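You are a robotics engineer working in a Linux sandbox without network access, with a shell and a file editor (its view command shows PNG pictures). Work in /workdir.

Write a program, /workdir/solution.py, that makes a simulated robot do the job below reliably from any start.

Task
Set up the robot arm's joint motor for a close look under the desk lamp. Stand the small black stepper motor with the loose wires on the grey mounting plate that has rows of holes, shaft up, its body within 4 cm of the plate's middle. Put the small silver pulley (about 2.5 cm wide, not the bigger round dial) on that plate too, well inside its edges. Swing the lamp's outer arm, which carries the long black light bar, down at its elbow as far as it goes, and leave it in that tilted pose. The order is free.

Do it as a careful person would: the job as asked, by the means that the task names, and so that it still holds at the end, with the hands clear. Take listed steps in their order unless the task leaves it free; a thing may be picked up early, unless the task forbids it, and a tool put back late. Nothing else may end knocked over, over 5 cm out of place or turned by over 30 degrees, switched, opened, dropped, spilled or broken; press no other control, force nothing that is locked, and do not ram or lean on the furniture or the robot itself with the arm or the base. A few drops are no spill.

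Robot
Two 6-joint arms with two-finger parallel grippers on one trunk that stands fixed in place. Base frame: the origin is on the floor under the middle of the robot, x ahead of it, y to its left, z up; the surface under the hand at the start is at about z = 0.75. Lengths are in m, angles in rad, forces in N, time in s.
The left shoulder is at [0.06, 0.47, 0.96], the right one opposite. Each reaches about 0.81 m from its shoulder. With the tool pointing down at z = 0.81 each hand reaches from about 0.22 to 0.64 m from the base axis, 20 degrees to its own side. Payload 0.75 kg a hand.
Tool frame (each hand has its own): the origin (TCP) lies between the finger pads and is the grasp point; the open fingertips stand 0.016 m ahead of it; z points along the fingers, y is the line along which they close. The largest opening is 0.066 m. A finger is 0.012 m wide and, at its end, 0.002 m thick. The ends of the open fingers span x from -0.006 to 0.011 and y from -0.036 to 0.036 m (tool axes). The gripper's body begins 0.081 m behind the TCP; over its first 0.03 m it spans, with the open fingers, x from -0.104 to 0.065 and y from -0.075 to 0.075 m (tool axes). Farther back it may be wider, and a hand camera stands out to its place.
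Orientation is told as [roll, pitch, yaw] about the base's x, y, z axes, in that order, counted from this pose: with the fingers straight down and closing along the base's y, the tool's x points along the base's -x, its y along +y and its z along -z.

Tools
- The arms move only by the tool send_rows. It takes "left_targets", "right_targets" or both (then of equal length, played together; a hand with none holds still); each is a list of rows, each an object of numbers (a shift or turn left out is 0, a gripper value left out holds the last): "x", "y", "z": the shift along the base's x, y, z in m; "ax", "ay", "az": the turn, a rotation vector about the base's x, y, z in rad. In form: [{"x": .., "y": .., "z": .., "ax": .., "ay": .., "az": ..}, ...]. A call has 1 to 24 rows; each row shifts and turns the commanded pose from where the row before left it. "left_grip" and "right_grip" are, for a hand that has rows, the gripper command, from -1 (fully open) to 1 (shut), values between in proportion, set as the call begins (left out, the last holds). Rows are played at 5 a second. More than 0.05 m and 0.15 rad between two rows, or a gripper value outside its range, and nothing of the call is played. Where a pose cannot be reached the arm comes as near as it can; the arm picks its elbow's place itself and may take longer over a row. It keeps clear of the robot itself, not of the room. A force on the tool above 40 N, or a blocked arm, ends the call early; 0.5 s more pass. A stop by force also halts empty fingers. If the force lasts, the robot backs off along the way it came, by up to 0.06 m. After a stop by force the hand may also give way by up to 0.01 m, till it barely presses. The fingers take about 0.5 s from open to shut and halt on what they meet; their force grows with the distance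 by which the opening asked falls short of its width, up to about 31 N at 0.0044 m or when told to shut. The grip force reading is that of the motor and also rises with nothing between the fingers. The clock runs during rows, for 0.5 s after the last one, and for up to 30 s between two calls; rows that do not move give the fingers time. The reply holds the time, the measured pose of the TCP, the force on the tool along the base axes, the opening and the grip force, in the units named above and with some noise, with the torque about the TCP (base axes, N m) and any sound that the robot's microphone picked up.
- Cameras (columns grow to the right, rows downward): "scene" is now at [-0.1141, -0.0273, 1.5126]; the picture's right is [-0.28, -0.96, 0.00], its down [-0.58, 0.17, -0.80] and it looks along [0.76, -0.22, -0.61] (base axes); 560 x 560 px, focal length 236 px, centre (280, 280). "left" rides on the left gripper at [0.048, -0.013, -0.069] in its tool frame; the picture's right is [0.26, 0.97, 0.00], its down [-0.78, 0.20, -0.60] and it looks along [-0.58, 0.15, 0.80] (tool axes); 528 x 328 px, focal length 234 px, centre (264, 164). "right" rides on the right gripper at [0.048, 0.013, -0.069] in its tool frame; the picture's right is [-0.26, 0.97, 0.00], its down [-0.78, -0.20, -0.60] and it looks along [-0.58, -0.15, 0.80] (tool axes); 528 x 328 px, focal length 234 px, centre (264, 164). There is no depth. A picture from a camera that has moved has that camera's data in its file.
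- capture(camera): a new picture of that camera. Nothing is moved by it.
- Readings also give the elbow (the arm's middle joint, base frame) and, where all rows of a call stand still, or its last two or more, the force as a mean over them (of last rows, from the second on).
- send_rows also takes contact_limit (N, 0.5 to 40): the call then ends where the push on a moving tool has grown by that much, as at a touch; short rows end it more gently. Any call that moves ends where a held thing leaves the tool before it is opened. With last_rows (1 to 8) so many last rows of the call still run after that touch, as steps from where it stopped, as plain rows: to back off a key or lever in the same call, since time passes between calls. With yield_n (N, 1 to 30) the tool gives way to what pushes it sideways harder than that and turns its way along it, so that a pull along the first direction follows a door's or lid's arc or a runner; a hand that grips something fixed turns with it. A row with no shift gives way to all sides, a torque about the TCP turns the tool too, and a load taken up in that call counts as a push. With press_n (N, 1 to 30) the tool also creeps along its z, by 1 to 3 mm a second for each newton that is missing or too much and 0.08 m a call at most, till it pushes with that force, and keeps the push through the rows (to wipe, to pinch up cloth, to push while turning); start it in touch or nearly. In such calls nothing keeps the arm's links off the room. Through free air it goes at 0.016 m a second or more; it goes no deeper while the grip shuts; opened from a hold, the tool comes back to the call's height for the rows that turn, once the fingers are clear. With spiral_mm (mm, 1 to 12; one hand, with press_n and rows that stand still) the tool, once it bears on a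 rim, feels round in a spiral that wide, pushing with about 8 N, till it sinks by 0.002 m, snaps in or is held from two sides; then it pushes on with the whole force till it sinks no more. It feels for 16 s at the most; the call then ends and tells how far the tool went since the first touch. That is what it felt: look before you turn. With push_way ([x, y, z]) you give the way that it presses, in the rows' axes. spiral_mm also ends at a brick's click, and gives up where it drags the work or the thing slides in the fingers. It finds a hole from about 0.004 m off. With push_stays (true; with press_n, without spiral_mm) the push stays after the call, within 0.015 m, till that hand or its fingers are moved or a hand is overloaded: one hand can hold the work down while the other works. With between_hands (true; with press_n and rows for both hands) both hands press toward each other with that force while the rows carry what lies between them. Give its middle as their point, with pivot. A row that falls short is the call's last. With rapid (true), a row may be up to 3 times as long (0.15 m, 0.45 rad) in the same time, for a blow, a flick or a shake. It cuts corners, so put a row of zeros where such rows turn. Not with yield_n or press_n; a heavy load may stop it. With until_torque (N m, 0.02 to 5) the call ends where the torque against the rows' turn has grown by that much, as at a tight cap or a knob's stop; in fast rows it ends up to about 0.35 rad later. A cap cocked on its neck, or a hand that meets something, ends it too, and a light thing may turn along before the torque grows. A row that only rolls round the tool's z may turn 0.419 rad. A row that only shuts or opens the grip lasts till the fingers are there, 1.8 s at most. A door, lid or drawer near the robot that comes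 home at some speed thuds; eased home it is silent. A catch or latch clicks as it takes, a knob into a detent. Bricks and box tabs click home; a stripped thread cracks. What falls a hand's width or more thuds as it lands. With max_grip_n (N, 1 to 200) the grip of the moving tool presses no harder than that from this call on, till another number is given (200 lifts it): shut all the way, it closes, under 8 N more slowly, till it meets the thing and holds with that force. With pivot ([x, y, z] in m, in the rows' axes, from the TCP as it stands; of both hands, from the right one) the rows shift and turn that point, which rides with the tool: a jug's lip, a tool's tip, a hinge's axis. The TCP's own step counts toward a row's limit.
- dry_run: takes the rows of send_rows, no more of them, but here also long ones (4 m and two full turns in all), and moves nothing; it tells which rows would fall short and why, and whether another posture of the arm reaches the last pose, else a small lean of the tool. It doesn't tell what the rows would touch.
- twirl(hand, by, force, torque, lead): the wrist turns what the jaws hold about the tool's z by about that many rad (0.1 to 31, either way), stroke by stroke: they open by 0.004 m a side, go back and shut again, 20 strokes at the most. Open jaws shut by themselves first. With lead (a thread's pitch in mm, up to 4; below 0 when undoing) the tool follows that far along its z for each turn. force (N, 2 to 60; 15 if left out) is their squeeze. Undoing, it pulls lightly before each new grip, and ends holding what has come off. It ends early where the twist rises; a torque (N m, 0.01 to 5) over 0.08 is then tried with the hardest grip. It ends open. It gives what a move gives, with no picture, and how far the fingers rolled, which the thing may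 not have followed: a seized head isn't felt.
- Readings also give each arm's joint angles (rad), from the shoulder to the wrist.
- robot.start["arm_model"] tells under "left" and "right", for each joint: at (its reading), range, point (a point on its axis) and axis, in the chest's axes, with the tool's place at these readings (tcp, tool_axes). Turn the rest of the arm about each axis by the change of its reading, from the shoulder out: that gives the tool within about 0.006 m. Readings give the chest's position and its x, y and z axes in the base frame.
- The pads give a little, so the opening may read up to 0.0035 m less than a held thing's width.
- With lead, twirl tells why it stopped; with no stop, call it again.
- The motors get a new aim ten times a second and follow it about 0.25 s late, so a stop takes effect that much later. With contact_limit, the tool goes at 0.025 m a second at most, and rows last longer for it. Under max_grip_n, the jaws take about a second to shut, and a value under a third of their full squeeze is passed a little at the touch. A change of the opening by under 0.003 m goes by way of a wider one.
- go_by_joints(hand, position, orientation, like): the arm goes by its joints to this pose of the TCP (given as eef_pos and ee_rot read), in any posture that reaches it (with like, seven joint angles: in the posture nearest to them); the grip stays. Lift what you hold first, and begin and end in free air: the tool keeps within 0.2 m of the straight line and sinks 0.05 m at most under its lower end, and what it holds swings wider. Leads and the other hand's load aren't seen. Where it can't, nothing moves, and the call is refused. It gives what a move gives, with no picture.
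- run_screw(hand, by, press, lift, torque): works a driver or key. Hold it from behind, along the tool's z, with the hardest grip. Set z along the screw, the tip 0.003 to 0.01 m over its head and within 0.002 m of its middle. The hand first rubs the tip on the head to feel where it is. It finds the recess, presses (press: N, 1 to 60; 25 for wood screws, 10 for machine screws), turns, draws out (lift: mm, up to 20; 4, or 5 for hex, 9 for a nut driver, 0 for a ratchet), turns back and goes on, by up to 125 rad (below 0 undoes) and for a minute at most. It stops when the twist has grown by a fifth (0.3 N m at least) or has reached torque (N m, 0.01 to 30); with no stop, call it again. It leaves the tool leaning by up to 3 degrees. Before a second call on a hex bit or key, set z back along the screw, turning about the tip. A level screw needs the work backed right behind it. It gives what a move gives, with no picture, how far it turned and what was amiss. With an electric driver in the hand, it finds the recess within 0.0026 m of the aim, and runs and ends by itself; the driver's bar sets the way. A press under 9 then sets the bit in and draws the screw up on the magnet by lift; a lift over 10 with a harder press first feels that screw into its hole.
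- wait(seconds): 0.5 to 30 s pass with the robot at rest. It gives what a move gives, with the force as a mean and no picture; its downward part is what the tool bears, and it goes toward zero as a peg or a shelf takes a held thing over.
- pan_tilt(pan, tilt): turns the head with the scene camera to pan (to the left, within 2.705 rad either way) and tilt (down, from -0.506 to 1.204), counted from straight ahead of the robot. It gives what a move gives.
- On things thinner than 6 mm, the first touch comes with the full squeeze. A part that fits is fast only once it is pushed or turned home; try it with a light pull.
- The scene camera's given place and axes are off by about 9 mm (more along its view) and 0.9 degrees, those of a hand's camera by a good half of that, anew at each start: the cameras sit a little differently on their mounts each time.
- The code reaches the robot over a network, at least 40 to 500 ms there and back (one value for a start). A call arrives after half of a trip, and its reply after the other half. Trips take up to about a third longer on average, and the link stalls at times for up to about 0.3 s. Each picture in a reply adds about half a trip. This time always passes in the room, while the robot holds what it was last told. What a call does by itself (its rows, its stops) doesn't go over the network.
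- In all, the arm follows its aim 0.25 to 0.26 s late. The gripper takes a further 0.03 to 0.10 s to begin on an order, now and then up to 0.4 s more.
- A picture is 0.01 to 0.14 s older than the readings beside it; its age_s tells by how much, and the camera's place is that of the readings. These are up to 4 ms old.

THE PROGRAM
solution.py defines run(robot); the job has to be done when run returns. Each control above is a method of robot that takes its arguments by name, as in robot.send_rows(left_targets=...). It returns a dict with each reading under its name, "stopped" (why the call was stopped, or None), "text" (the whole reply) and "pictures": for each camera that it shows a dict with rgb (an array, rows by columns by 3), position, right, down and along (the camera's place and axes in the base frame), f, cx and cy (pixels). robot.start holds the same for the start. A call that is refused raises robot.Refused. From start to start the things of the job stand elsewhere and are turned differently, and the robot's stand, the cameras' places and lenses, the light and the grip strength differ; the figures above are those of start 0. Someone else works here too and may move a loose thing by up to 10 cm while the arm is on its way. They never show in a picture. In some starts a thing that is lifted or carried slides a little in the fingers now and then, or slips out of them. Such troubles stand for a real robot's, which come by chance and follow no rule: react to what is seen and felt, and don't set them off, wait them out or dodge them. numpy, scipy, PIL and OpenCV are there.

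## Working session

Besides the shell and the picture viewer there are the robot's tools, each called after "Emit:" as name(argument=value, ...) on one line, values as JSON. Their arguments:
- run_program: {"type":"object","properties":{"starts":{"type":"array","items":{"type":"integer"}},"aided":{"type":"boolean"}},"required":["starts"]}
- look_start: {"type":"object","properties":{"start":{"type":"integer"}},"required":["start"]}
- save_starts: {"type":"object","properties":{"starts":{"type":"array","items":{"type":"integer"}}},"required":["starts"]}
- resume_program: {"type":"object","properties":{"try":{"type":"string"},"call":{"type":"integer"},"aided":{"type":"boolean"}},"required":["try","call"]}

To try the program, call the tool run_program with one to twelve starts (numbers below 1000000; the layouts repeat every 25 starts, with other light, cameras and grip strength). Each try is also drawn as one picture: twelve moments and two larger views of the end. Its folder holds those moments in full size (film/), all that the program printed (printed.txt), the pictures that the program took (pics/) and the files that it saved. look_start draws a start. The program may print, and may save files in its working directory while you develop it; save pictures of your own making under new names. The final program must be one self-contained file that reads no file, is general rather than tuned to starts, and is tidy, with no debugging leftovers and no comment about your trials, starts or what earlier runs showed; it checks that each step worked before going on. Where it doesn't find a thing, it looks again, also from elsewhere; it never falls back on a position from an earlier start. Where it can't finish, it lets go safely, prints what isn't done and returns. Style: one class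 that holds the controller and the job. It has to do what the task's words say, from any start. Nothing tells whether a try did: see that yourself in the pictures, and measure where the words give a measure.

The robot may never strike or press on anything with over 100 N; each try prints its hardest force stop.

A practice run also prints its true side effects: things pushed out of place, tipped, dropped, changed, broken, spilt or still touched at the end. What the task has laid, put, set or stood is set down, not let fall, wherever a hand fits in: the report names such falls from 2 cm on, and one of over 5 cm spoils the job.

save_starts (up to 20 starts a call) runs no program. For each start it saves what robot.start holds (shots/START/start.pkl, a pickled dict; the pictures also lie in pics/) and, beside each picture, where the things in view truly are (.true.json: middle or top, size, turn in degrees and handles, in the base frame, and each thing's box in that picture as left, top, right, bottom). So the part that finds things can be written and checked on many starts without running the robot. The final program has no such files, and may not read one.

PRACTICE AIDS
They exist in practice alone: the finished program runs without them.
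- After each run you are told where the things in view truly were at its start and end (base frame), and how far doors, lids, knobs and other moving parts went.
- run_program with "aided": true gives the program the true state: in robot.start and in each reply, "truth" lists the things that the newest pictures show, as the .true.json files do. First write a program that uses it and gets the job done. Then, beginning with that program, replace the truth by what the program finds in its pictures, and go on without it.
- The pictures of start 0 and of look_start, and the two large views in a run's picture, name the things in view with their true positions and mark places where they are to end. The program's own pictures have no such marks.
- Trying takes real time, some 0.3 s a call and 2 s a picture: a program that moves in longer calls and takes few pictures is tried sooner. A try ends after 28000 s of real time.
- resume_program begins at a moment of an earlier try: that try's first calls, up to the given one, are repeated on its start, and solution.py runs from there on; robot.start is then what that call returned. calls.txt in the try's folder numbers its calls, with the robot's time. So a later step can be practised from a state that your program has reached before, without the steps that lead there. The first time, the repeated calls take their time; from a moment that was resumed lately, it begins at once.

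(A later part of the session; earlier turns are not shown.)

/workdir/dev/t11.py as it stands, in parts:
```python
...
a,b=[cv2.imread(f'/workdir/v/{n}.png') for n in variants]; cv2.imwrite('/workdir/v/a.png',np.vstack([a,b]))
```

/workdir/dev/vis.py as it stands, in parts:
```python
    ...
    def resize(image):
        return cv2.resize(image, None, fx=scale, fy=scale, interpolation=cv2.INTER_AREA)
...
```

```bash
cd /workdir && cat solution.py
```

```text
"""Stands the stepper motor and the small pulley on the mounting plate and swings the lamp's outer arm down.

The head camera finds the things roughly. The hand cameras, calibrated on their own fingertips, guide each grasp.
A state is [x, y, z, yaw, lean about x, lean about y] of a model. A pose is the TCP's place, the heading of the
fingers, their tilt forward from straight down and their roll to the side.
"""
from types import SimpleNamespace

import cv2
import numpy as np


# Geometry

def turn(vector):
    return cv2.Rodrigues(np.asarray(vector, float))[0]


def turn_vector(matrix):
    return cv2.Rodrigues(np.ascontiguousarray(matrix))[0].ravel()


def yaw(angle):
    return turn([0.0, 0.0, angle])


def wrap(angle):
    return (angle + np.pi) % (2 * np.pi) - np.pi


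def unit(vectors):
    return vectors / (np.linalg.norm(vectors, axis=-1, keepdims=True) + 1e-12)


def apart(a, b):
    return np.linalg.norm(a[:2] - b[:2])


def grid(*ranges):
    return np.stack(np.meshgrid(*ranges, indexing="ij"), -1).reshape(-1, len(ranges))


def circle(radius):
    angles = np.arange(24) * np.pi / 12
    return radius * np.c_[np.cos(angles), np.sin(angles)]


def octagon(half_x, half_y, cut):
    return np.vstack([grid([-1, 1], [-1, 1]) * half for half in ([half_x - cut, half_y], [half_x, half_y - cut])])


def prism(shape, *levels):
    return np.array([(x, y, z) for z in levels for x, y in shape])


def rotation(state):
    return turn([state[4], state[5], 0.0]) @ yaw(state[3])


def place(points, state):
    return points @ rotation(state).T + state[:3]


# The things, as convex parts of which the earlier hide the later. "held" is the height at which a thing is gripped,
# "least" the share of its outline that has to lie on edges of a picture.

UP = np.array([0.0, 0.0, 1.0])
UPRIGHT = (0.0, 0.0)
DESK_Z = 0.75
PLATE_HEIGHT = 0.016
PLATE_SIZE = np.array([0.207, 0.303])
PLATE_SHAPE = octagon(*PLATE_SIZE / 2, 0.008)
PLATE = [prism(PLATE_SHAPE, 0.0), prism(PLATE_SHAPE, 0.0, -PLATE_HEIGHT)]
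MOTOR_SHAPE = octagon(0.0176, 0.0176, 0.0036)
MOTOR = SimpleNamespace(
    name="motor", width=0.035, height=0.0315, held=0.017, opening=0.06, goal=np.array([-0.006, 0.0, 0.0]),
    least=0.45, yaws=np.arange(9) * np.pi / 18, face=[prism(circle(0.011), 0.0335), prism(MOTOR_SHAPE, 0.0315)],
    parts=[prism(circle(0.0025), 0.0335, 0.058), prism(circle(0.011), 0.0315, 0.0335), prism(MOTOR_SHAPE, 0.0315),
           prism(MOTOR_SHAPE, 0.0, 0.0315)])
PULLEY = SimpleNamespace(
    name="pulley", width=0.025, height=0.015, held=0.0155, opening=0.052, goal=np.array([-0.022, -0.083, 0.0]),
    least=0.5, yaws=[0.0], face=[prism(circle(0.0125), 0.015)],
    parts=[prism(circle(0.0125), 0.014, 0.015), prism(circle(0.0125), 0.0, 0.001)])
BAR = [prism(grid([-0.019, 0.019], [-0.1965, 0.1965]), -0.0055, 0.0055)]
BAR_TO_ELBOW = np.array([0.218, 0.0, 0.007])

# The robot. A joint rests off its command by an amount between LAG_FORTH and LAG_BACK, by the way it last moved.
# SQUEEZE gives the full grip, yet keeps the fingers from catching the motor's shaft if its body slips out.

PARK = {"left": np.array([0.27, 0.50, 0.98]), "right": np.array([0.27, -0.50, 0.98])}
JOINTS = [0, 1, 3, 4, 5, 6]
LAG_BACK = np.array([4, 36, 26, 5, 0, 5]) * 1e-3
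LAG_FORTH = np.array([-4, -3, 7, -5, -13, -5]) * 1e-3
LAG_RATE = np.array([2, 6, 3, 1, 2, 1])
FULL_OPENING = 0.066
SQUEEZE = 0.01
PAD = np.array([0.0, 0.0, 0.01])
FINGER = np.array([(-0.0015, 0.0, 0.016), (0.0085, 0.0, 0.016), (0.0085, 0.001, 0.016),
                   (-0.0163, 0.0, -0.055), (0.0237, 0.0, -0.055), (0.0237, 0.029, -0.055)])
CARRY_HEIGHT = 0.034
HIGH_GRIP = 0.031


# Kinematics

def pose(at, heading, tilt, roll=0.0):
    return SimpleNamespace(at=np.array(at, float), heading=heading, tilt=tilt, roll=roll)


def changed(record, **fields):
    return SimpleNamespace(**{**vars(record), **fields})


def tool_axes(p):
    return yaw(p.heading) @ turn([p.roll, 0.0, 0.0]) @ turn([0.0, -p.tilt, 0.0]) @ np.diag([-1.0, 1.0, -1.0])


def shifted(p, by):
    return changed(p, at=p.at + by)


def leaning_out(at, heading, angle):
    """The pose in which the hand leans away from the robot's trunk by the angle."""
    return pose(at, heading, -angle * np.cos(heading), angle * np.sin(heading))


def backed_off(p, distance):
    return shifted(p, tool_axes(p) @ [0.25 * distance, 0.0, -distance])


def between(a, b, share):
    return pose(*(first + share * (last - first) for first, last in zip(vars(a).values(), vars(b).values())))


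def holding(p, foot):
    """The pose that brings the point foot, told in the tool's frame, to p."""
    return shifted(p, -tool_axes(p) @ foot)


def gripping(p, held):
    """The pose that has the pads at the height held over a thing's foot at p."""
    return holding(shifted(p, held * UP), PAD)


def fingers(opening):
    return [(FINGER + [0.0, opening / 2, 0.0]) * [1, side, 1] for side in (1, -1)]


def row(step):
    return dict(zip(("x", "y", "z", "ax", "ay", "az"), map(float, step)))


def arm_model(start, hand):
    model, chest = start["arm_model"][hand], np.array(start["chest position"])
    axes = np.array(model["axis"])[JOINTS]
    u, _, vt = np.linalg.svd(np.array(model["tool_axes"]).T)
    return SimpleNamespace(at=np.array(model["at"])[JOINTS], range=np.array(model["range"])[JOINTS],
                           points=np.array(model["point"])[JOINTS] + chest,
                           axes=unit(axes), tcp=np.array(model["tcp"]) + chest, tool=u @ vt)


def forward(arm, q):
    rot, shift, points, axes = np.eye(3), np.zeros(3), [], []
    for point, axis, angle in zip(arm.points, arm.axes, q - arm.at):
        points.append(rot @ point + shift)
        axes.append(rot @ axis)
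        step = turn(axes[-1] * angle)
        rot, shift = step @ rot, step @ (shift - points[-1]) + points[-1]
    tcp, axes = rot @ arm.tcp + shift, np.array(axes)
    return tcp, rot @ arm.tool, np.vstack([np.cross(axes, tcp - np.array(points)).T, axes.T])


def inverse(arm, target, q):
    axes = tool_axes(target)
    for _ in range(25):
        tcp, tool, jacobian = forward(arm, q)
        miss = np.r_[target.at - tcp, turn_vector(axes @ tool.T)]
        if np.abs(miss).max() < 5e-5:
            return q
        step = np.linalg.solve(jacobian.T @ jacobian + 1e-6 * np.eye(6), jacobian.T @ miss)
        q = q + step * min(1.0, 0.3 / np.abs(step).max())
    return None


def joint_path(arm, q, poses, step, margin=0.0):
    """Joint angles along the poses, or None where they come near a joint's limit or a singular posture."""
    path = []
    for a, b in zip(poses, poses[1:]):
        swing = np.linalg.norm([b.heading - a.heading, b.tilt - a.tilt, b.roll - a.roll])
        count = int(max(np.linalg.norm(b.at - a.at) / step, swing / (4 * step))) + 1
        for k in range(1, count + 1):
            before, q = q, inverse(arm, between(a, b, k / count), q)
            if q is None or np.abs(q - before).max() > 0.3 + 12 * step:
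                return None
            room = np.minimum(q - arm.range[:, 0], arm.range[:, 1] - q).min()
            if room < margin or q[2] < 0.3 + 3 * margin or abs(q[4]) < 0.05 + 2 * margin:
                return None
            path.append(q)
    return path


# Pictures and the fitting of models to their edges

def view_of(picture):
    lab = cv2.cvtColor(picture["rgb"].astype(np.float32) / 255, cv2.COLOR_RGB2Lab)
    return SimpleNamespace(lab=cv2.GaussianBlur(lab, (0, 0), 0.7), free=np.ones(lab.shape[:2], np.float32),
                           at=np.array(picture["position"], float),
                           axes=np.array([picture["right"], picture["down"], picture["along"]], float).T,
                           f=picture["f"], centre=np.array([picture["cx"], picture["cy"]]) - 0.5)


def seen_from(view, origin, axes):
    return changed(view, at=(view.at - origin) @ axes, axes=axes.T @ view.axes)


def shrunk(view, scale):
    lab, free = (cv2.resize(image, None, fx=scale, fy=scale, interpolation=cv2.INTER_AREA)
                 for image in (view.lab, view.free))
    return changed(view, lab=cv2.GaussianBlur(lab, (0, 0), 0.71 - 0.7 * scale), free=free, f=view.f * scale,
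                   centre=(view.centre + 0.5) * scale - 0.5)


def project(view, points):
    local = (points - view.at) @ view.axes
    return view.f * local[..., :2] / np.maximum(local[..., 2:], 1e-3) + view.centre


def sample(image, pixels):
    return np.concatenate([cv2.remap(image, pixels[k:k + 30000].astype(np.float32), None, cv2.INTER_LINEAR)
                           for k in range(0, len(pixels), 30000)])


def hull(view, points):
    """Which of the points outline them all in the picture, and their pixels."""
    pixels = project(view, points)
    order = cv2.convexHull(pixels.astype(np.float32), returnPoints=False).ravel()
    return order, pixels[order]


def outward(edges):
    return unit(np.stack([edges[..., 1], -edges[..., 0]], -1))


def outline(view, parts, state, spacing):
    """Points along the visible outlines of the parts, and short tangents at them, in the model's frame."""
    points, tangents, covers = [], [], []
    for part in parts:
        order, pixels = hull(view, place(part, state))
        edges, sides = np.roll(pixels, -1, 0) - pixels, part[np.roll(order, -1)] - part[order]
        ends = np.r_[0.0, np.cumsum(np.linalg.norm(edges, axis=1))]
        count = int(np.clip(ends[-1] / spacing, 8, 400))
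        along = np.interp((np.arange(count) + 0.5) / count * ends[-1], ends, np.arange(len(ends)))
        k = np.minimum(along.astype(int), len(order) - 1)
        on_edge = part[order[k]] + sides[k] * (along - k)[:, None]
        shown, keep = project(view, place(on_edge, state)), np.ones(count, bool)
        for corners, normals in covers:
            keep &= ((shown[:, None] - corners) * normals).sum(2).max(1) > 1.0
        covers.append((pixels, outward(edges)))
        points.append(on_edge[keep])
        tangents.append(sides[k][keep])
    return np.vstack(points), 1e-3 * unit(np.vstack(tangents))


def strength(step, contrast=10.0):
    return np.maximum(step, 0.0) ** 2 / (step ** 2 + contrast ** 2)


def peaks(places, scores, count, distance):
    scores = scores.copy()
    for _ in range(count):
        best = np.argmax(scores)
        yield best
        scores[np.linalg.norm(places - places[best], axis=1) < distance] = -np.inf


def edge_scores(view, parts, state, shifts, gap, spacing):
    """How much of the outline lies on edges of the picture, for each shift of the model."""
    points, tangents = outline(view, parts, state, spacing)
    pixels = project(view, place(points, state) + shifts[:, None])
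    normals = outward(project(view, place(points + tangents, state) + shifts[:, None]) - pixels)
    across, along = (np.linalg.norm(sample(view.lab, pixels + gap * way) - sample(view.lab, pixels - gap * way), axis=2)
                     for way in (normals, outward(normals)))
    free = sample(view.free, pixels) > 0.99
    return (strength(across - along) * free).sum(1) / np.maximum(free.sum(1), 0.75 * len(points))


def fit(view, parts, state, prior, spread, widths):
    """Pulls the outline onto the nearest edges, within ever fewer pixels. Gives the state and the share on edges."""
    state, spread = np.array(state, float), np.array(spread)
    for width in widths:
        points, tangents = outline(view, parts, state, 3.0)
        pixels = project(view, place(points, state))
        seen = sample(view.free, pixels[None])[0] > 0.99
        if seen.sum() < 12:
            return state, 0.0
        points, pixels = points[seen], pixels[seen]
        normals = outward(project(view, place(points + tangents[seen], state)) - pixels)
        reach = np.ceil(2.5 * width) + 1.5
        across = np.arange(-reach, reach + 0.1, 0.5)
        profile = sample(view.lab, pixels[:, None] + across[:, None] * normals[:, None])
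        step = np.linalg.norm(profile[:, 4:] - profile[:, :-4], axis=2)
        a, b, c = step[:, :-2], step[:, 1:-1], step[:, 2:]
        offset = across[3:-3] + np.clip(0.25 * (a - c) / np.minimum(a - 2 * b + c, -1e-6), -0.25, 0.25)
        belief = ((b > a) & (b >= c)) * strength(b, 9.0) * np.exp(-0.5 * (offset / width) ** 2)
        total = belief.sum(1) + 1e-9
        weight = np.sqrt(total / (total + 0.15)) / (2 * width)
        slopes = np.array([((project(view, place(points, state + d)) - pixels) * normals).sum(1) / 1e-5
                           for d in 1e-5 * np.eye(6)]).T
        misses = np.r_[(prior - state) / spread, (belief * offset).sum(1) / total * weight]
        state += np.linalg.lstsq(np.vstack([np.diag(1 / spread), slopes * weight[:, None]]), misses, rcond=None)[0]
    return state, belief.max(1).mean()


# Finding things with a hand's camera

def find_fingers(view, opening):
    """The state of the fingers in a view that is told in the tool's frame: the error of the camera's mount."""
    near_tips = np.zeros_like(view.free)
    cv2.circle(near_tips, project(view, 0.016 * UP).astype(int).tolist(), 165, 1, -1)
    view, parts, steps = changed(view, free=near_tips), fingers(opening), np.arange(-0.014, 0.0141, 0.002)
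    shifts = grid(steps, steps, steps)
    fits = [fit(view, parts, np.r_[shifts[k], 0, 0, 0], np.zeros(6), [0.005] * 3 + [0.006] * 3, (6, 4, 3, 2, 1.5, 1, 1))
            for k in peaks(shifts, edge_scores(view, parts, np.zeros(6), shifts, 4.0, 8.0), 4, 0.005)]
    state, support = max(fits, key=lambda found: found[1])
    return state if support > 0.65 else None


def is_silver_disc(view, state):
    """Tells the pulley's top from a washer, which has a hole, and from the motor's black boss."""
    middle, ring, around = (sample(view.lab, project(view, place(prism(circle(radius), PULLEY.height), state))[None])[0]
                            for radius in (0.002, 0.009, 0.02))
    plain = np.linalg.norm((middle.mean(0) - ring.mean(0))[1:]) < 10
    return plain and np.median(ring[:, 0]) > max(22.0, 0.4 * np.median(around[:, 0]))


def find(view, model, near, radius, leans, give=0.05):
    """The state of the thing within the radius of a place and within about give of one of the leans, or None."""
    distance = np.linalg.norm(view.at - near - model.height * UP)
    coarse = shrunk(view, min(1.0, distance / view.f / 0.0008))
    steps = np.arange(-radius, radius, 2.5 * distance / coarse.f)
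    shifts = grid(steps, steps, [0.0])
    shifts = shifts[np.linalg.norm(shifts, axis=1) < radius]
    turns = [(angle, *lean) for lean in leans for angle in model.yaws]
    scores = np.array([edge_scores(coarse, model.face, np.r_[near, angles], shifts, 2.5, 4.0) for angles in turns])
    spread, best, most = [0.03, 0.03, 0.01, 0.3, give, give], None, model.least
    for k in peaks(shifts, scores.max(0), 5, 0.006):
        prior = np.r_[near + shifts[k], turns[scores[:, k].argmax()]]
        for deeper in (-0.04, 0.06):
            first = prior + np.r_[deeper * (prior[:3] + model.height * UP - view.at), 0, 0, 0]
            state, support = fit(coarse, model.parts, first, prior, spread, (3, 2.5, 2, 1.5, 1.2, 1, 1))
< truncated lines 351-657 >
...hand, p in poses if self.reaches(hand, p)), (None, None))
            if hand and self.move(hand, p, step=0.035):
                view = self.look(hand)
                thing = find(view, model, near, 0.13, leans_at(self.plate, near))
                if thing is not None and model is MOTOR:
                    thing = with_wires_ahead(view, thing)
                if thing is not None:
                    self.places[model.name] = surface(self.plate, thing)
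                    return thing
        return None

    def locate(self, model):
        """The thing's state: it is sought where it was last seen, then wherever the head sees something like it."""
        last = self.places.pop(model.name, None)
        thing = None if last is None else self.inspect(model, last)
        for view in self.surveys() if thing is None else ():
            for near in spots(view, model, self.plate):
                thing = self.inspect(model, near)
                if thing is not None:
                    return thing
            for hand in PARK:
                self.park(hand)
        return thing

    def track(self, hand, model, thing):
        """The thing's state in a new picture, or None if it is no longer about where it was."""
        now = find(self.look(hand), model, thing[:3], 0.025, leans_like(thing))
        if now is not None:
            now[3] = thing[3] + (wrap(4 * (now[3] - thing[3])) / 4 if model is MOTOR else 0.0)
        return now

    def in_place(self, model, at):
        if model is MOTOR:
            return apart(at, self.plate) < 0.025
        return inside(self.plate, at[:3]) > 0.036 and (self.done["motor"] or apart(at, self.plate) > 0.055)

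    def confirm(self, model, within):
        """Whether the head sees the thing where the hand left it. What they differ by corrects the head's camera."""
        at = self.places[model.name]
        for spot in spots(next(self.surveys()), model, self.plate):
            if apart(spot, at) < within:
                shift = np.r_[at[:2] - spot[:2], 0.0]
                for place_seen in (self.scene_shift, self.plate, self.bar, self.first_view.at):
                    place_seen[:3] += shift
                return True
        return False

    # Picking and placing

    def other_place(self, model):
        return self.places.get("pulley" if model is MOTOR else "motor")

    def asides(self, bearing):
        """Turns from a bearing to headings all round, among them those square to the plate; the least first."""
        return sorted(wrap(self.plate[3] + np.arange(16) * np.pi / 8 - bearing), key=abs)

    def options(self, model, thing):
        """Ways to move the thing, the best first: onto the plate, else to where the right hand can take it on."""
        at, goal = thing[:3], place(model.goal, self.plate)
        other, front = self.other_place(model), min(0.41, self.plate[0] - 0.19)
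        relays = grid([front], (0.04, -0.08, 0.12) if model is MOTOR else (-0.2, -0.3, -0.08), [DESK_Z])
        relays = [relay for relay in relays if other is None or apart(relay, other) > 0.12]
        radial, onward = self.bearing("right", at), self.bearing("right", goal)
        if model is PULLEY:
            for aside in self.asides(radial)[:9]:
                for tilt in (0.3, 0.2, 0.4, 0.1):
                    yield "right", pose(at, radial + aside, tilt), pose(goal, onward, tilt)
        elif abs(wrap(thing[3] - radial)) < 0.9:
            for tilt in (0.5, 0.55, 0.6, 0.45):
                yield "right", pose(at, radial + wrap(thing[3] - radial), tilt), pose(goal, onward + 0.05, tilt)
        for relay in relays:
            for tilt, lean in ((0.0, 0.0), (0.15, 0.0), (0.3, 0.0), (0.45, 0.0), (0.6, 0.0), (0.0, 0.17), (0.0, 0.34)):
                for hand in self.hands_for(at):
                    start, end = self.bearing(hand, at), self.bearing(hand, relay)
                    if model is PULLEY:
                        turns = [(aside, 0.0) for aside in self.asides(start)]
                    else:
                        turns = [(wrap(thing[3] + flip - start), wrap(self.bearing("right", relay) + flip - end))
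                                 for flip in (0.0, np.pi)]
                        turns.sort(key=lambda t: max(abs(t[0]), abs(t[1])) + 0.3 * abs(t[1] - t[0]))
                    for a, b in turns:
                        pick = leaning_out(at, start + a, lean) if lean else pose(at, start + a, tilt)
                        yield hand, pick, pose(relay, end + b, pick.tilt)

    def clearance(self, model, p):
        """How far the open fingers round the thing at p keep off the plate's rim and off the other thing.
        Below zero also where they have failed before, and the more so with the same tilt."""
        tips = p.at + grid([-0.008, 0.008], [-model.opening / 2, model.opening / 2], [0.0]) @ yaw(p.heading).T
        other, gaps = self.other_place(model), [0.025]
        if inside(self.plate, p.at) < 0.01:
            gaps.append(-inside(self.plate, tips).max())
        if other is not None:
            gaps += [apart(tip, other) - 0.02 for tip in tips]
        for old in self.blocked:
            if apart(old.at, p.at) < 0.025 and abs(np.sin(old.heading - p.heading)) < 0.45:
                gaps.append(-0.04 if abs(old.tilt - p.tilt) < 0.04 else -0.02)
        return min(gaps)

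    def route(self, model, pick, drop):
        """Stops of the thing's foot on a low way round the other thing: one before the plate's rim, none over it."""
        height = pick.at[2] - surface(self.plate, pick.at)[2] + DESK_Z + CARRY_HEIGHT
        corners = [shifted(p, (height - p.at[2]) * UP) for p in (pick, drop)]
        other, line = self.other_place(model), corners[1].at - corners[0].at
        if other is not None:
            share = (other - corners[0].at) @ line / (line @ line + 1e-9)
            nearest = between(*corners, share)
            gap = apart(nearest.at, other)
            if 0.1 < share < 0.9 and gap < 0.06:
                corners.insert(1, shifted(nearest, (nearest.at - other) * [1, 1, 0] * (0.08 / (gap + 1e-6) - 1)))
        stops = corners[:1]
        for a, b in zip(corners, corners[1:]):
            way = [between(a, b, share) for share in np.linspace(0.0, 1.0, 40)]
            clear = np.abs(inside(self.plate, np.array([p.at for p in way]))) > 0.04
            for p, here, ahead in zip(way, clear, clear[1:]):
                if here and apart(p.at, stops[-1].at) > (0.1 if ahead else 0.02) and apart(p.at, b.at) > 0.04:
                    stops.append(p)
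            stops.append(b)
        return stops

    def plan(self, model, thing):
        """The hand, the poses of the thing's foot where it is picked up and put down, and the height of the grip.
        A motor with no room beside it is gripped high, and only drawn a little way along its own level."""
        options = sorted(self.options(model, thing), key=lambda way: -round(self.clearance(model, way[1]) / 0.005))
        for nearer, farther in ((0.014, 0.025), (0.0, 0.0)):
            for hand, pick, drop in options:
                held, stops = model.held + 0.02 * abs(pick.roll), self.route(model, pick, drop)
                if model is MOTOR and self.clearance(model, pick) < 0.012:
                    if abs(drop.at[2] - surface(self.plate, pick.at)[2]) > 0.01:
                        continue
                    held, stops = HIGH_GRIP, []
                    drop = changed(pick, at=surface(self.plate, pick.at + 0.05 * unit(drop.at - pick.at)))
                take, leave = gripping(pick, held), gripping(drop, held)
                leeway = [-nearer, 0.0, -0.008], yaw(self.bearing(hand, take.at)) @ [farther, 0.0, -0.008]
                if self.reaches(hand, backed_off(take, 0.08), *(shifted(take, by) for by in leeway),
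                                *(gripping(p, held) for p in stops), shifted(leave, -0.01 * UP),
                                backed_off(leave, 0.08)):
                    return hand, pick, drop, held
        raise RuntimeError(f"no hand reaches the {model.name}")

    def approach(self, hand, model, thing, pick, held):
        """Brings the open fingers round the thing by sight. Gives its state there; None if it has been moved or
        the fingers are blocked."""
        twist = pick.heading - thing[3]
        self.grip(hand, model.opening)
        for distance in (0.08, 0.035, 0.018, 0.007, 0.0, 0.0, 0.0):
            pads = changed(pick, at=place(held * UP, thing), heading=thing[3] + twist)
            aim = backed_off(holding(pads, PAD), distance)
            arrived = self.move(hand, aim, step=0.03 if distance > 0.05 else 0.012)
            if not arrived or (distance < 0.01 and self.tool(hand)[0][2] > aim.at[2] + 0.007):
                self.blocked.append(pick)
                return None
            now = self.track(hand, model, thing)
            if now is None or abs(now[3] - thing[3]) > 0.25 or (distance < 0.05 and apart(now, thing) > 0.015):
                return None
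            thing = now
            miss = np.abs(self.in_tool(hand, place(held * UP, thing)) - PAD)
            if distance == 0.0 and (miss < [0.0025, 0.005, 0.003]).all():
                break
        return thing if (miss < 0.006).all() else None

    def foot_in_hand(self, hand, model, foot):
        """Where the held thing's foot is now seen in the tool's frame, or None."""
        origin, axes = self.tool(hand)
        view = self.look(hand)
        for slide in (0.0, 0.01):
            now = find(view, model, origin + axes @ foot - slide * UP, 0.025, [UPRIGHT], 0.15)
            if now is not None:
                return self.in_tool(hand, now[:3])
        return None

    def carry(self, hand, model, foot, route, may_slide):
        """Carries the thing, looking after each leg how it sits. Gives its foot in the tool's frame, or None if it
        has slid too far or is gone."""
        first = foot
        for p in route:
            for _ in range(3):
                arrived = self.move(hand, holding(p, foot), step=0.015)
                foot = self.foot_in_hand(hand, model, foot) if self.holds(hand, model) else None
                if foot is None or np.linalg.norm(foot - first) > may_slide:
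                    return None
                origin, axes = self.tool(hand)
                if arrived and (origin + axes @ foot)[2] > p.at[2] - 0.007:
                    break
            if not arrived:
                return None
        return foot

    def let_go(self, hand, opening):
        """Lowers whatever the fingers hold till it bears, opens them and backs off."""
        if self.loaded(hand):
            self.move(hand, shifted(self.pose(hand), -0.005 * UP), step=0.003)
            self.feel(hand, lambda at: -UP, 0.08, 0.75, 0.0045)
        self.grip(hand, opening)
        self.withdraw(hand, 0.08)

    def transfer(self, model, thing):
        hand, pick, drop, held = self.plan(model, thing)
        thing = self.approach(hand, model, thing, pick, held)
        if thing is None:
            self.withdraw(hand, 0.07)
            return
        self.grip(hand, model.width - SQUEEZE)
        if self.holds(hand, model):
            pick = changed(pick, at=thing[:3], heading=self.pose(hand).heading)
            stops = [] if held == HIGH_GRIP else self.route(model, pick, drop)
            foot = self.carry(hand, model, self.in_tool(hand, thing[:3]), stops, model.height - held + 0.008)
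            if foot is not None:
                sag = thing[2] - surface(self.plate, thing)[2]
                self.move(hand, holding(shifted(drop, (sag + 0.014) * UP), foot), step=0.006)
        self.places[model.name] = surface(self.plate, self.tool(hand)[0])
        self.let_go(hand, model.opening)

    def bring(self, model):
        for _ in range(9):
            thing = self.locate(model)
            if thing is None:
                return False
            if self.in_place(model, thing):
                self.confirm(model, 0.05)
                if self.in_place(model, thing):
                    return True
            self.transfer(model, thing)
        return False

    # The lamp

    def pushing(self, angle):
        """The pose with the open fingers lying on the lamp's bar, beside its arm."""
        beside = yaw(self.bar[3]) @ [0.012, 0.075, 0.018]
        return pose(swung(self.bar, angle)[:3] + beside, self.bar[3], 1.25 + 0.37 * max(angle, 0.0))

    def downward(self, at):
        """The way on from where the fingers are: a little steeper than the bar's arc, which spares the lower arm."""
        arc = np.array([self.pushing(angle).at for angle in np.arange(0.0, 1.3, 0.01)])
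        k = min(np.linalg.norm(arc - at, axis=1).argmin(), len(arc) - 2)
        return unit(unit(arc[k + 1] - arc[k]) - 0.3 * UP)

    def swing_lamp(self):
        """Pushes the bar round the elbow till it stops, then looks whether it has stayed down."""
        hand, level = "right", self.pushing(0.0)
        self.park("left")
        self.grip(hand, FULL_OPENING)
        before = pose(level.at + [-0.14, 0.0, -0.03], level.heading, 1.0)
        arrived = self.move(hand, pose(level.at + [-0.21, -0.05, -0.12], 0.3, 0.5), before,
                            shifted(before, [0.02, 0.0, 0.08]), shifted(level, [-0.05, 0.0, 0.05]),
                            shifted(level, 0.045 * UP))
        arrived = arrived and self.move(hand, *map(self.pushing, np.radians(np.arange(-4, 35, 2))), step=0.01)
        stopped = arrived and self.feel(hand, self.downward, 0.15, 0.35, 0.0028)
        here = self.pose(hand)
        self.move(hand, shifted(here, [-0.025, 0.0, 0.025]), shifted(here, [-0.1, 0.0, 0.03]), step=0.015)
        self.move(hand, pose(here.at + [-0.14, 0.0, -0.01], here.heading, 1.0), pose(PARK[hand] + 0.08 * UP, 0.0, 0.3))
        return swing_between(self.first_view, next(self.surveys()), self.bar) > 0.8 and stopped

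    # The job

    def work(self):
        for hand in PARK:
            self.look(hand, self.robot.start["pictures"][hand])
        self.find_fixtures()
        for _ in range(3):
            for model in (PULLEY, MOTOR):
                self.done[model.name] = self.done[model.name] or self.bring(model)
            self.done["lamp"] = self.done["lamp"] or self.swing_lamp()
            for model in (PULLEY, MOTOR):
                self.done[model.name] = self.done[model.name] and self.confirm(model, 0.025)
            if all(self.done.values()):
                return

    def run(self):
        try:
            self.work()
        except (RuntimeError, self.robot.Refused) as trouble:
            print("Stopped:", trouble)
            for hand in PARK:
                if self.loaded(hand):
                    self.let_go(hand, FULL_OPENING)
        left = [name for name, done in self.done.items() if not done]
        print("Not done: " + ", ".join(left) if left else "Done.")


def run(robot):
    Job(robot).run()
```

View /workdir/v/a.png

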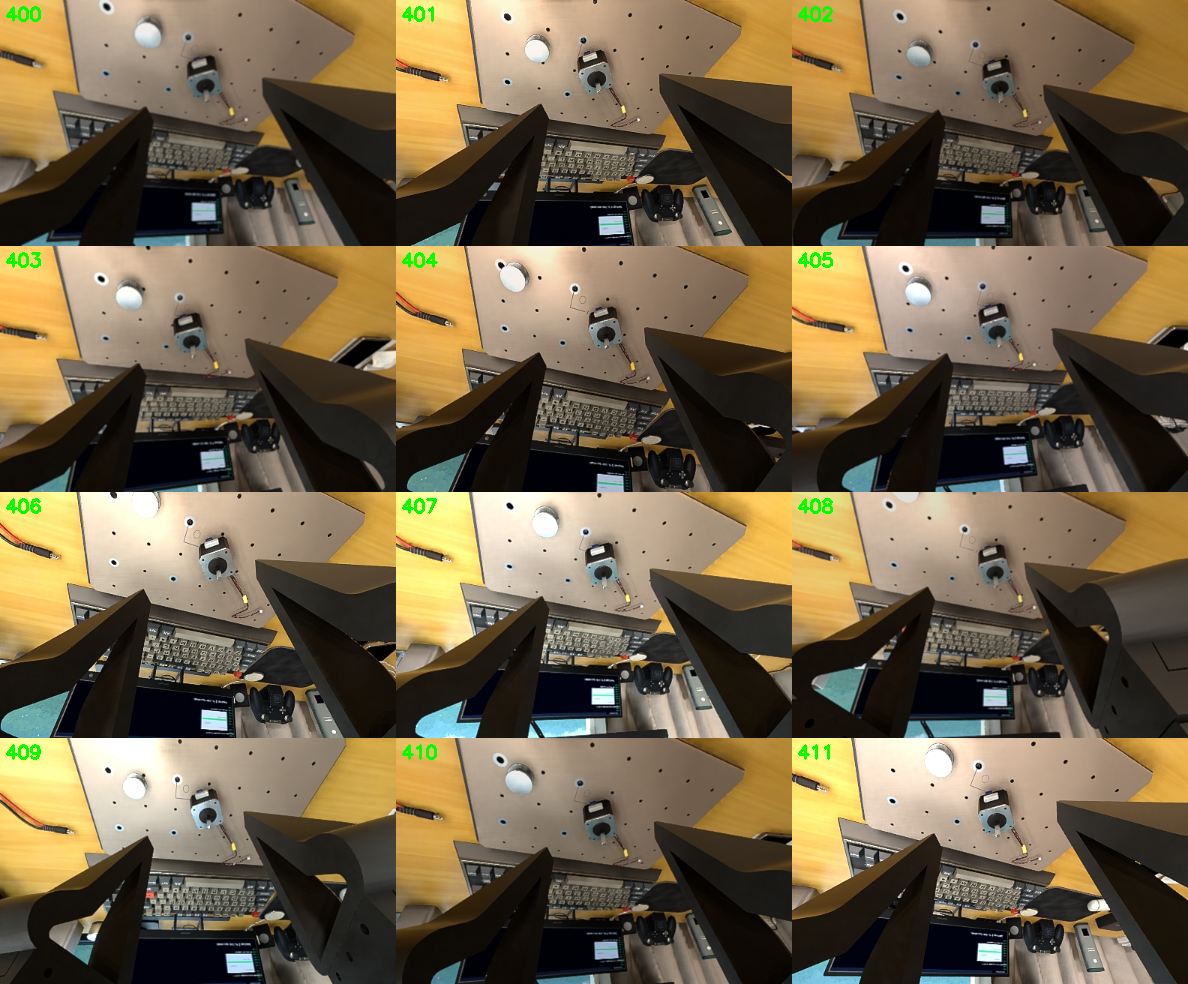

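```bash
cd /workdir && ls runs | tail -14; ls runs/031_start409* runs/031_start409*/pics runs/031_start409*/film; sed -n 345,660p solution.py
```

```text
030_start322
030_start323
031_start400
031_start401
031_start402
031_start403
031_start404
031_start405
031_start406
031_start407
031_start408
031_start409
031_start410
031_start411
runs/031_start409:
calls.txt
film
film.png
pics
printed.txt
solution.py

runs/031_start409/film:
00_0s.png
01_13s.png
02_24s.png
03_40s.png
04_50s.png
05_70s.png
06_82s.png
07_102s.png
08_108s.png
09_128s.png
10_140s.png
11_140s.png

runs/031_start409/pics:
000_left.json
000_left.png
000_right.json
000_right.png
000_scene.json
000_scene.png
004_scene.json
004_scene.png
007_right.json
007_right.png
012_right.json
012_right.png
014_right.json
014_right.png
016_right.json
016_right.png
019_right.json
019_right.png
021_right.json
021_right.png
023_right.json
023_right.png
025_right.json
025_right.png
029_right.json
029_right.png
031_right.json
031_right.png
052_right.json
052_right.png
054_scene.json
054_scene.png
057_right.json
057_right.png
062_right.json
062_right.png
065_right.json
065_right.png
067_right.json
067_right.png
069_right.json
069_right.png
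071_right.json
071_right.png
075_right.json
075_right.png
077_right.json
077_right.png
080_right.json
080_right.png
082_right.json
082_right.png
084_right.json
084_right.png
101_right.json
101_right.png
104_scene.json
104_scene.png
134_scene.json
134_scene.png
135_scene.json
135_scene.png
136_scene.json
136_scene.png
    spread, best, most = [0.03, 0.03, 0.01, 0.3, give, give], None, model.least
    for k in peaks(shifts, scores.max(0), 5, 0.006):
        prior = np.r_[near + shifts[k], turns[scores[:, k].argmax()]]
        for deeper in (-0.04, 0.06):
            first = prior + np.r_[deeper * (prior[:3] + model.height * UP - view.at), 0, 0, 0]
            state, support = fit(coarse, model.parts, first, prior, spread, (3, 2.5, 2, 1.5, 1.2, 1, 1))
            if support > most and abs(state[2] - near[2]) < 0.03 and (model is MOTOR or is_silver_disc(view, state)):
                best, most = (state, prior), support
    return None if best is None else fit(view, model.parts, *best, spread, (1.5, 1.2, 1))[0]


def leans_like(state):
    return [state[4:]] if np.linalg.norm(state[4:]) > 0.2 else [UPRIGHT]


def with_wires_ahead(view, state):
    """The motor's state with its yaw toward the side that the wires leave from, or None if that is unclear."""
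    along, across = np.arange(0.03, 0.061, 0.002), np.arange(-0.011, 0.0111, 0.001)
    strip = grid(along, across, [0.016]).reshape(len(along), len(across), 3)
    strip[..., 1] += 0.003 + 0.24 * strip[..., 0]
    states, scores = [state + [0, 0, 0, quarter * np.pi / 2, 0, 0] for quarter in range(4)], []
    for turned in states:
        pixels = project(view, place(strip, turned))
        light = np.where(sample(view.free, pixels) > 0.99, sample(view.lab, pixels)[..., 0], np.nan)
        line = 1 - light[:, 5:-5] / np.maximum(np.minimum(light[:, :-10], light[:, 10:]), 10)
        scores.append(np.nan_to_num(line).clip(0, 0.3).mean(0).max())
    return states[np.argmax(scores)] if max(scores) > 0.06 + 1.5 * sorted(scores)[-2] else None


# Finding things with the head's camera

def from_above(view):
    """The desk as a map of 3 mm cells: their places, their colours and how unlike wood these are."""
    xs, ys = np.arange(0.12, 0.9, 0.003), np.arange(-0.62, 0.62, 0.003)
    places = grid(xs, ys, [DESK_Z + PLATE_HEIGHT]).reshape(len(xs), len(ys), 3)
    lab = sample(view.lab, project(view, places))
    wood = np.median(lab[lab[..., 2] >= np.percentile(lab[..., 2], 55)], axis=0)
    return places, lab / wood[0], np.clip(2.8 - 4 * lab[..., 2] / wood[2], 0, 1)


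def find_plate(view):
    places, lab, odd = from_above(view)
    grey = cv2.morphologyEx(((odd > 0.5) & (lab[..., 0] > 0.68)).astype(np.uint8), cv2.MORPH_OPEN, np.ones((9, 9)))
    cv2.drawContours(grey, cv2.findContours(grey, cv2.RETR_EXTERNAL, cv2.CHAIN_APPROX_SIMPLE)[0], -1, 1, -1)
    grey = cv2.morphologyEx(grey, cv2.MORPH_OPEN, cv2.getStructuringElement(cv2.MORPH_ELLIPSE, (25, 25)))
    count, labels = cv2.connectedComponents(grey)
    best, most = None, 0.55
    for label in range(1, count):
        middle, size, angle = cv2.minAreaRect(places[labels == label][:, :2].astype(np.float32))
        if np.abs(np.sort(size) - PLATE_SIZE).max() < 0.04:
            angle = wrap(2 * np.radians(angle + 90 * (size[0] > size[1]))) / 2
            first = np.r_[middle, DESK_Z + PLATE_HEIGHT, angle, 0, 0]
            state, support = fit(view, PLATE, first, first, [0.05, 0.05, 0.004, 0.1, 0.01, 0.01], (3, 2, 1.5, 1, 0.8))
            if support > most:
                best, most = np.r_[state[:2], first[2], state[3], 0, 0], support
    return best


def inside(plate, places):
    """How far places lie inside the plate's edges; below zero outside."""
    return (PLATE_SIZE / 2 - np.abs((places - plate[:3]) @ yaw(plate[3]))[..., :2]).min(-1)


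def surface(plate, at):
    return np.r_[at[:2], DESK_Z + PLATE_HEIGHT * (inside(plate, at[:3]) > 0)]


def leans_at(plate, at):
    """How a thing near the place may stand: upright or, with one side on the plate's rim, leaning away from it."""
    local = (at - plate[:3]) @ yaw(plate[3])
    side = np.argmin(PLATE_SIZE / 2 - np.abs(local[:2]))
    on_rim = 0.45 * np.cross(UP, yaw(plate[3])[:, side] * np.sign(local[side]))[:2]
    return [UPRIGHT, on_rim] if abs(inside(plate, at)) < 0.05 else [UPRIGHT]


def ring_mean(image, inner, outer):
    radii = np.linalg.norm(grid(*[np.arange(-17, 18) * 0.003] * 2), axis=1).reshape(35, 35)
    ring = (radii >= inner) & (radii < outer)
    return cv2.filter2D(image, -1, ring / ring.sum())


def spots(view, model, plate):
    """The places of lone patches with the thing's size and shade, on the desk or the plate; the likeliest first."""
    places, lab, odd = from_above(view)
    light = np.clip(130 * lab[..., 0], 0, 255).astype(np.uint8)
    dark = np.clip(6.8 - 8 * (light / np.maximum(cv2.medianBlur(light, 31), 90.0)), 0, 1)
    depth = inside(plate, places)
    bluer = np.clip(16 * (np.median(lab[depth > 0][:, 2]) - lab[..., 2]) - 0.6, 0, 1)
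    odd = np.where(depth > 0.008, np.maximum(bluer, dark), odd * (depth < -0.012))
    dark = dark * odd
    if model is MOTOR:
        scores = 0.6 * ring_mean(odd, 0, 0.018) + 0.4 * ring_mean(dark, 0, 0.022) - 1.5 * ring_mean(odd, 0.035, 0.05)
    else:
        scores = ring_mean(odd - dark, 0, 0.011) - ring_mean(dark, 0, 0.015) - 1.5 * ring_mean(odd, 0.022, 0.035)
    places, scores, found = places.reshape(-1, 3), scores.ravel(), []
    for k in peaks(places, scores, 3, 0.04):
        if scores[k] > 0.3:
            level = surface(plate, places[k])[2] + (0.014 if model is MOTOR else 0.011)
            ray = places[k] - view.at
            found.append(surface(plate, view.at + ray * (level - view.at[2]) / ray[2]))
    return found


def bar_scores(view, state, shifts, gap):
    """How well the lamp's bar, at each shift, covers something black on a lighter ground. Its ends count most."""
    points, tangents = outline(view, BAR, state, 2.5)
    pixels = project(view, place(points, state) + shifts[:, None])
    across = gap * outward(project(view, place(points + tangents, state)) - project(view, place(points, state)))
    outer, inner = (sample(view.lab[..., 0].copy(), pixels + way) for way in (across, -across))
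    weights = np.where(np.abs(tangents[:, 1]) < 5e-4, 6.0, 1.0)
    return strength(outer - inner) * (inner < 25) @ weights / weights.sum()


def find_bar(view, plate):
    wide, fine = np.arange(-0.25, 0.251, 0.02), np.arange(-0.04, 0.041, 0.005)
    above, shifts = plate + np.r_[0.5 * UP, 0, 0, 0], grid(wide, wide, np.arange(-0.2, 0.2, 0.006))
    likely = peaks(shifts, bar_scores(view, above, shifts, 2.0), 4, 0.06)
    shifts = np.vstack([shifts[k] + grid(fine, fine, fine) for k in likely])
    scores = bar_scores(view, above, shifts, 1.5)
    first = above + np.r_[shifts[scores.argmax()], 0, 0, 0]
    state = fit(view, BAR, first, first, [0.03, 0.03, 0.03, 0.015, 0.015, 0.01], (1.5, 1, 1, 0.8, 0.8))[0]
    return np.r_[state[:4], 0, 0] if scores.max() > 0.6 else None


def swung(bar, angle):
    """The bar's state once the lamp's outer arm has swung down by the angle."""
    axis = yaw(bar[3]) @ [0.0, -angle, 0.0]
    arm = yaw(bar[3]) @ BAR_TO_ELBOW
    return np.r_[bar[:3] + arm - turn(axis) @ arm, bar[3], axis[:2]]


def swing_between(before, after, bar):
    """The largest angle at which the bar has newly appeared in the later of two views, or 0."""
    top = grid(np.arange(-0.016, 0.017, 0.004), np.arange(-0.19, 0.191, 0.005), [0.0055])
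    angles = np.radians(np.arange(15, 70))
    points = np.array([place(top, swung(bar, angle)) for angle in angles])
    old, new = (sample(view.lab, project(view, points)) for view in (before, after))
    scores = strength(np.linalg.norm(new - old, axis=2)).mean(1)
    return angles[scores > 0.85 * scores.max()].max() if scores.max() > 0.2 else 0.0


class Job:
    """Moves the arms, looks, and does the job step by step."""

    def __init__(self, robot):
        self.robot = robot
        self.state = dict(robot.start)
        self.arms = {hand: arm_model(robot.start, hand) for hand in PARK}
        self.lag = {hand: np.array([0, 2, 7, 0, 0, 0]) * 1e-3 for hand in PARK}
        self.asked = dict.fromkeys(PARK, FULL_OPENING)
        self.mounts = dict.fromkeys(PARK)
        self.scene_shift = np.zeros(3)
        self.plate = self.bar = self.first_view = None
        self.places = {}
        self.blocked = []
        self.done = dict.fromkeys(("pulley", "motor", "lamp"), False)

    # Moving

    def joints(self, hand):
        return np.array(self.state[hand + "_joint angles"])[JOINTS]

    def tool(self, hand):
        roll, pitch, heading = self.state[hand + "_ee_rot"]
        axes = yaw(heading) @ turn([0, pitch, 0]) @ turn([roll, 0, 0]) @ np.diag([-1.0, 1.0, -1.0])
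        return np.array(self.state[hand + "_eef_pos"]), axes

    def in_tool(self, hand, at):
        origin, axes = self.tool(hand)
        return (at - origin) @ axes

    def bearing(self, hand, at):
        x, y = at[:2] - self.arms[hand].points[1][:2]
        return np.arctan2(y, x)

    def hands_for(self, at):
        return sorted(PARK, key=lambda hand: apart(at, self.arms[hand].points[1]) - 0.04 * (hand == "right"))

    def pose(self, hand):
        at, axes = self.tool(hand)
        radial = self.bearing(hand, at)
        heading = radial + wrap(np.arctan2(-axes[0, 1], axes[1, 1]) - radial)
        roll = np.arcsin(axes[2, 1])
        ahead, _, up = axes[:, 2] @ yaw(heading) @ turn([roll, 0.0, 0.0])
        return pose(at, heading, np.arctan2(ahead, -up), roll)

    def send(self, hand, steps, **options):
        rows = []
        for step in steps:
            count = int(max(np.linalg.norm(step[:3]) / 0.049, np.linalg.norm(step[3:]) / 0.149)) + 1
            rows += [row(step / count)] * count
        for first in range(0, len(rows), 24):
            self.state.update(self.robot.send_rows(**{hand + "_targets": rows[first:first + 24]}, **options))
            if self.state["stopped"]:
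                return False
        return True

    def move(self, hand, *targets, step=0.03):
        """Goes through the poses, leading each joint by its lag. Tells whether the hand arrived."""
        arm, q = self.arms[hand], self.joints(hand)
        path = joint_path(arm, q, [self.pose(hand), *targets], step)
        if path is None:
            return False
        lag, steps = self.lag[hand], []
        command = forward(arm, q - lag)
        for before, after in zip([q] + path, path):
            lag = np.clip(lag - LAG_RATE * (after - before), LAG_FORTH, LAG_BACK)
            aim = forward(arm, after - lag)
            steps.append(np.r_[aim[0] - command[0], turn_vector(aim[1] @ command[1].T)])
            command = aim
        played = self.send(hand, steps)
        if len(path) <= 4:
            moved = self.joints(hand) - q
            stuck = np.clip(lag + self.joints(hand) - path[-1], LAG_FORTH, LAG_BACK)
            lag = np.where(moved > 0.004, LAG_FORTH, np.where(moved < -0.004, LAG_BACK, stuck))
        self.lag[hand] = lag
        return played and np.linalg.norm(self.tool(hand)[0] - targets[-1].at) < 0.03

    def feel(self, hand, way, reach, pace, overrun):
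        """Steps down along way(place) till the hand has fallen behind that share of its pace by the overrun, then
        eases off again. Tells whether it met such a stop."""
        behind, held_up = np.zeros(3), 0.0
        for _ in range(int(reach / 0.003)):
            before = self.tool(hand)[0]
            step = 0.003 * way(before)
            played = self.send(hand, [np.r_[step, 0, 0, 0], np.zeros(6)])
            moved = self.tool(hand)[0] - before
            behind = behind + step - moved if played else np.zeros(3)
            held_up = max(0.0, held_up + moved[2] - pace * step[2])
            if held_up > overrun:
                self.send(hand, [np.r_[-behind, 0, 0, 0]])
                return True
        return False

    def grip(self, hand, opening):
        self.asked[hand] = opening
        self.send(hand, [np.zeros(6)] * 3, **{hand + "_grip": 1 - 2 * opening / FULL_OPENING})

    def loaded(self, hand):
        return self.state[hand + "_opening"] > self.asked[hand] + 0.003

    def holds(self, hand, model):
        return abs(self.state[hand + "_opening"] - model.width) < 0.005

    def withdraw(self, hand, distance):
        here = self.pose(hand)
        return self.move(hand, backed_off(here, distance), step=0.015) or \
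            self.move(hand, shifted(self.pose(hand), distance * UP), step=0.015)

    def park(self, hand):
        for _ in range(3):
            here = self.pose(hand)
            if np.linalg.norm(here.at - PARK[hand]) < 0.04:
                return
            raised = shifted(here, UP * max(0.0, 0.87 - here.at[2]))
            self.move(hand, raised, pose(PARK[hand], 0.0, 0.0), step=0.035) or self.withdraw(hand, 0.04)
        raise RuntimeError(f"the {hand} hand can't get back")

    def reaches(self, hand, *poses):
        """Whether the hand can go through the poses. The other hand is parked for it."""
        poses = [self.pose(hand), *poses]
        if joint_path(self.arms[hand], self.joints(hand), poses, 0.05, 0.06) is None:
            return False
        self.park("left" if hand == "right" else "right")
        poses[1:] = [between(a, b, share) for a, b in zip(poses, poses[1:]) for share in (0.5, 1.0)]
        rows = [row(np.r_[b.at - a.at, turn_vector(tool_axes(b) @ tool_axes(a).T)]) for a, b in zip(poses, poses[1:])]
        return "fall short" not in self.robot.dry_run(**{hand + "_targets": rows})["text"]

    # Looking

    def look(self, hand, picture=None):
        """A view from the hand's camera, corrected by where it sees the fingers, which are masked out."""
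        (origin, axes), opening = self.tool(hand), self.state[hand + "_opening"]
        view = seen_from(view_of(picture or self.robot.capture(camera=hand)["pictures"][hand]), origin, axes)
        if self.mounts[hand] is None and opening > 0.045:
            self.mounts[hand] = find_fingers(view, opening)
        if self.mounts[hand] is not None:
            view = seen_from(view, self.mounts[hand][:3], rotation(self.mounts[hand]))
        for finger in fingers(opening):
            cv2.fillConvexPoly(view.free, hull(view, finger)[1].astype(np.int32), 0)
        view.free = cv2.erode(view.free, np.ones((9, 9)), borderValue=0)
        return seen_from(view, -origin @ axes, axes.T)

    def surveys(self):
        """Views from the head with the hands out of the way: ahead first and, if more are wanted, from other pans."""
        for hand in PARK:
            self.park(hand)
        pan, tilt = self.robot.start["head pan, tilt"]
        for aside in (0.0, 0.35, -0.35):
            if abs(self.state["head pan, tilt"][0] - pan - aside) > 0.1:
                self.state.update(self.robot.pan_tilt(pan=pan + aside, tilt=tilt))
            view = view_of(self.robot.capture(camera="scene")["pictures"]["scene"])
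            yield changed(view, at=view.at + self.scene_shift)

    def find_fixtures(self):
        for view in self.surveys():
            if self.plate is None:
                self.plate = find_plate(view)
            if self.plate is not None:
                for model in (PULLEY, MOTOR):
                    for at in spots(view, model, self.plate)[:1]:
                        self.places[model.name] = at
                self.bar, self.first_view = find_bar(view, self.plate), view
            if self.bar is not None:
                return
        raise RuntimeError("the plate wasn't found" if self.plate is None else "the lamp wasn't found")

    def inspect(self, model, near):
        """Looks for the thing round a place with a hand's camera, from up to three sides."""
        for aside, distance in ((0.0, 0.13), (0.7, 0.16), (-0.7, 0.16)):
            poses = ((hand, backed_off(pose(near + 0.02 * UP, self.bearing(hand, near) + aside, tilt), distance))
                     for hand in self.hands_for(near) for tilt in (0.0, 0.15, 0.3, 0.45, 0.6))
            hand, p = next(((hand, p) for hand, p in poses if self.reaches(hand, p)), (None, None))
            if hand and self.move(hand, p, step=0.035):
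                view = self.look(hand)
                thing = find(view, model, near, 0.13, leans_at(self.plate, near))
```

```bash
cd /workdir && for s in 401 403 405 406; do echo "== $s"; ls runs/031_start$s/pics/*.png | xargs -n1 basename | tr '\n' ' '; echo; done; head -30 runs/031_start401/calls.txt | cut -c1-200; cat runs/031_start4*/printed.txt
python - <<'E'
import glob,cv2,numpy as np
def sheet(s,n,out,first=0):
    F=[f for f in sorted(glob.glob(f'/workdir/runs/031_start{s}/pics/*.png')) if 'scene' not in f and not f.split('/')[-1].startswith('000')][first:first+n]
    ims=[]
    for f in F:
        im=cv2.resize(cv2.imread(f),(352,219)); cv2.putText(im,f'{s} '+f.split('/')[-1][:-4],(5,18),0,0.55,(0,255,0),2); ims.append(im)
    while len(ims)%4: ims.append(np.zeros_like(ims[0]))
    cv2.imwrite(out,np.vstack([np.hstack(ims[i:i+4]) for i in range(0,len(ims),4)]))
sheet(401,20,'/workdir/v/b.png')
E
```

```text
== 401
000_left.png 000_right.png 000_scene.png 004_scene.png 007_right.png 012_right.png 015_right.png 019_right.png 038_right.png 042_right.png 072_right.png 075_right.png 077_right.png 079_right.png 081_right.png 084_right.png 086_right.png 089_right.png 092_right.png 094_right.png 096_right.png 099_right.png 119_right.png 122_scene.png 125_right.png 130_right.png 133_right.png 135_right.png 137_right.png 139_right.png 143_right.png 145_right.png 148_right.png 150_right.png 167_right.png 170_scene.png 208_scene.png 209_scene.png 210_scene.png 
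== 403
000_left.png 000_right.png 000_scene.png 004_scene.png 007_right.png 012_right.png 015_right.png 017_right.png 019_right.png 022_right.png 025_right.png 028_right.png 030_right.png 049_right.png 052_scene.png 055_left.png 060_left.png 063_left.png 067_left.png 073_left.png 075_left.png 078_left.png 080_left.png 083_left.png 086_left.png 089_left.png 091_left.png 108_left.png 114_right.png 117_right.png 119_right.png 121_right.png 123_right.png 127_right.png 129_right.png 131_right.png 134_right.png 136_right.png 152_right.png 154_scene.png 192_scene.png 193_scene.png 194_scene.png 
== 405
000_left.png 000_right.png 000_scene.png 004_scene.png 007_right.png 012_right.png 015_right.png 017_right.png 019_right.png 021_right.png 025_right.png 027_right.png 030_right.png 046_right.png 049_scene.png 054_right.png 056_right.png 058_right.png 060_right.png 063_right.png 066_right.png 068_right.png 085_right.png 087_scene.png 090_left.png 097_right.png 099_right.png 101_right.png 104_right.png 106_right.png 109_right.png 112_right.png 114_right.png 116_right.png 119_right.png 121_right.png 136_right.png 139_scene.png 161_scene.png 162_scene.png 163_scene.png 
== 406
000_left.png 000_right.png 000_scene.png 004_scene.png 008_right.png 036_right.png 038_right.png 041_right.png 043_right.png 045_right.png 049_right.png 051_right.png 054_right.png 056_right.png 074_right.png 076_scene.png 079_left.png 116_left.png 118_left.png 120_left.png 123_left.png 125_left.png 129_left.png 133_left.png 136_left.png 152_left.png 158_right.png 163_right.png 167_right.png 171_right.png 174_right.png 176_right.png 178_right.png 180_right.png 183_right.png 186_right.png 188_right.png 190_right.png 193_right.png 207_right.png 210_scene.png 236_scene.png 237_scene.png 238_scene.png 
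1 3.9 s send_rows
2 6.2 s send_rows
3 6.4 s capture
4 9.0 s dry_run
5 11.4 s send_rows
6 11.5 s capture
7 12.2 s dry_run
8 13.7 s send_rows
9 14.8 s send_rows
10 14.9 s capture
11 16.9 s send_rows
12 17.1 s capture
13 19.0 s send_rows
14 19.2 s dry_run
15 20.2 s send_rows
16 20.4 s capture
17 21.1 s dry_run
18 21.4 s dry_run
19 21.6 s dry_run
20 21.8 s dry_run
21 22.0 s dry_run
22 22.2 s dry_run
23 22.4 s dry_run
24 22.6 s dry_run
25 22.9 s dry_run
26 23.1 s dry_run
27 23.3 s dry_run
28 23.5 s dry_run
29 23.7 s dry_run
30 23.9 s dry_run
Done.
Done.
Done.
Done.
Done.
Done.
Done.
Done.
Done.
Done.
Done.
Done.
```

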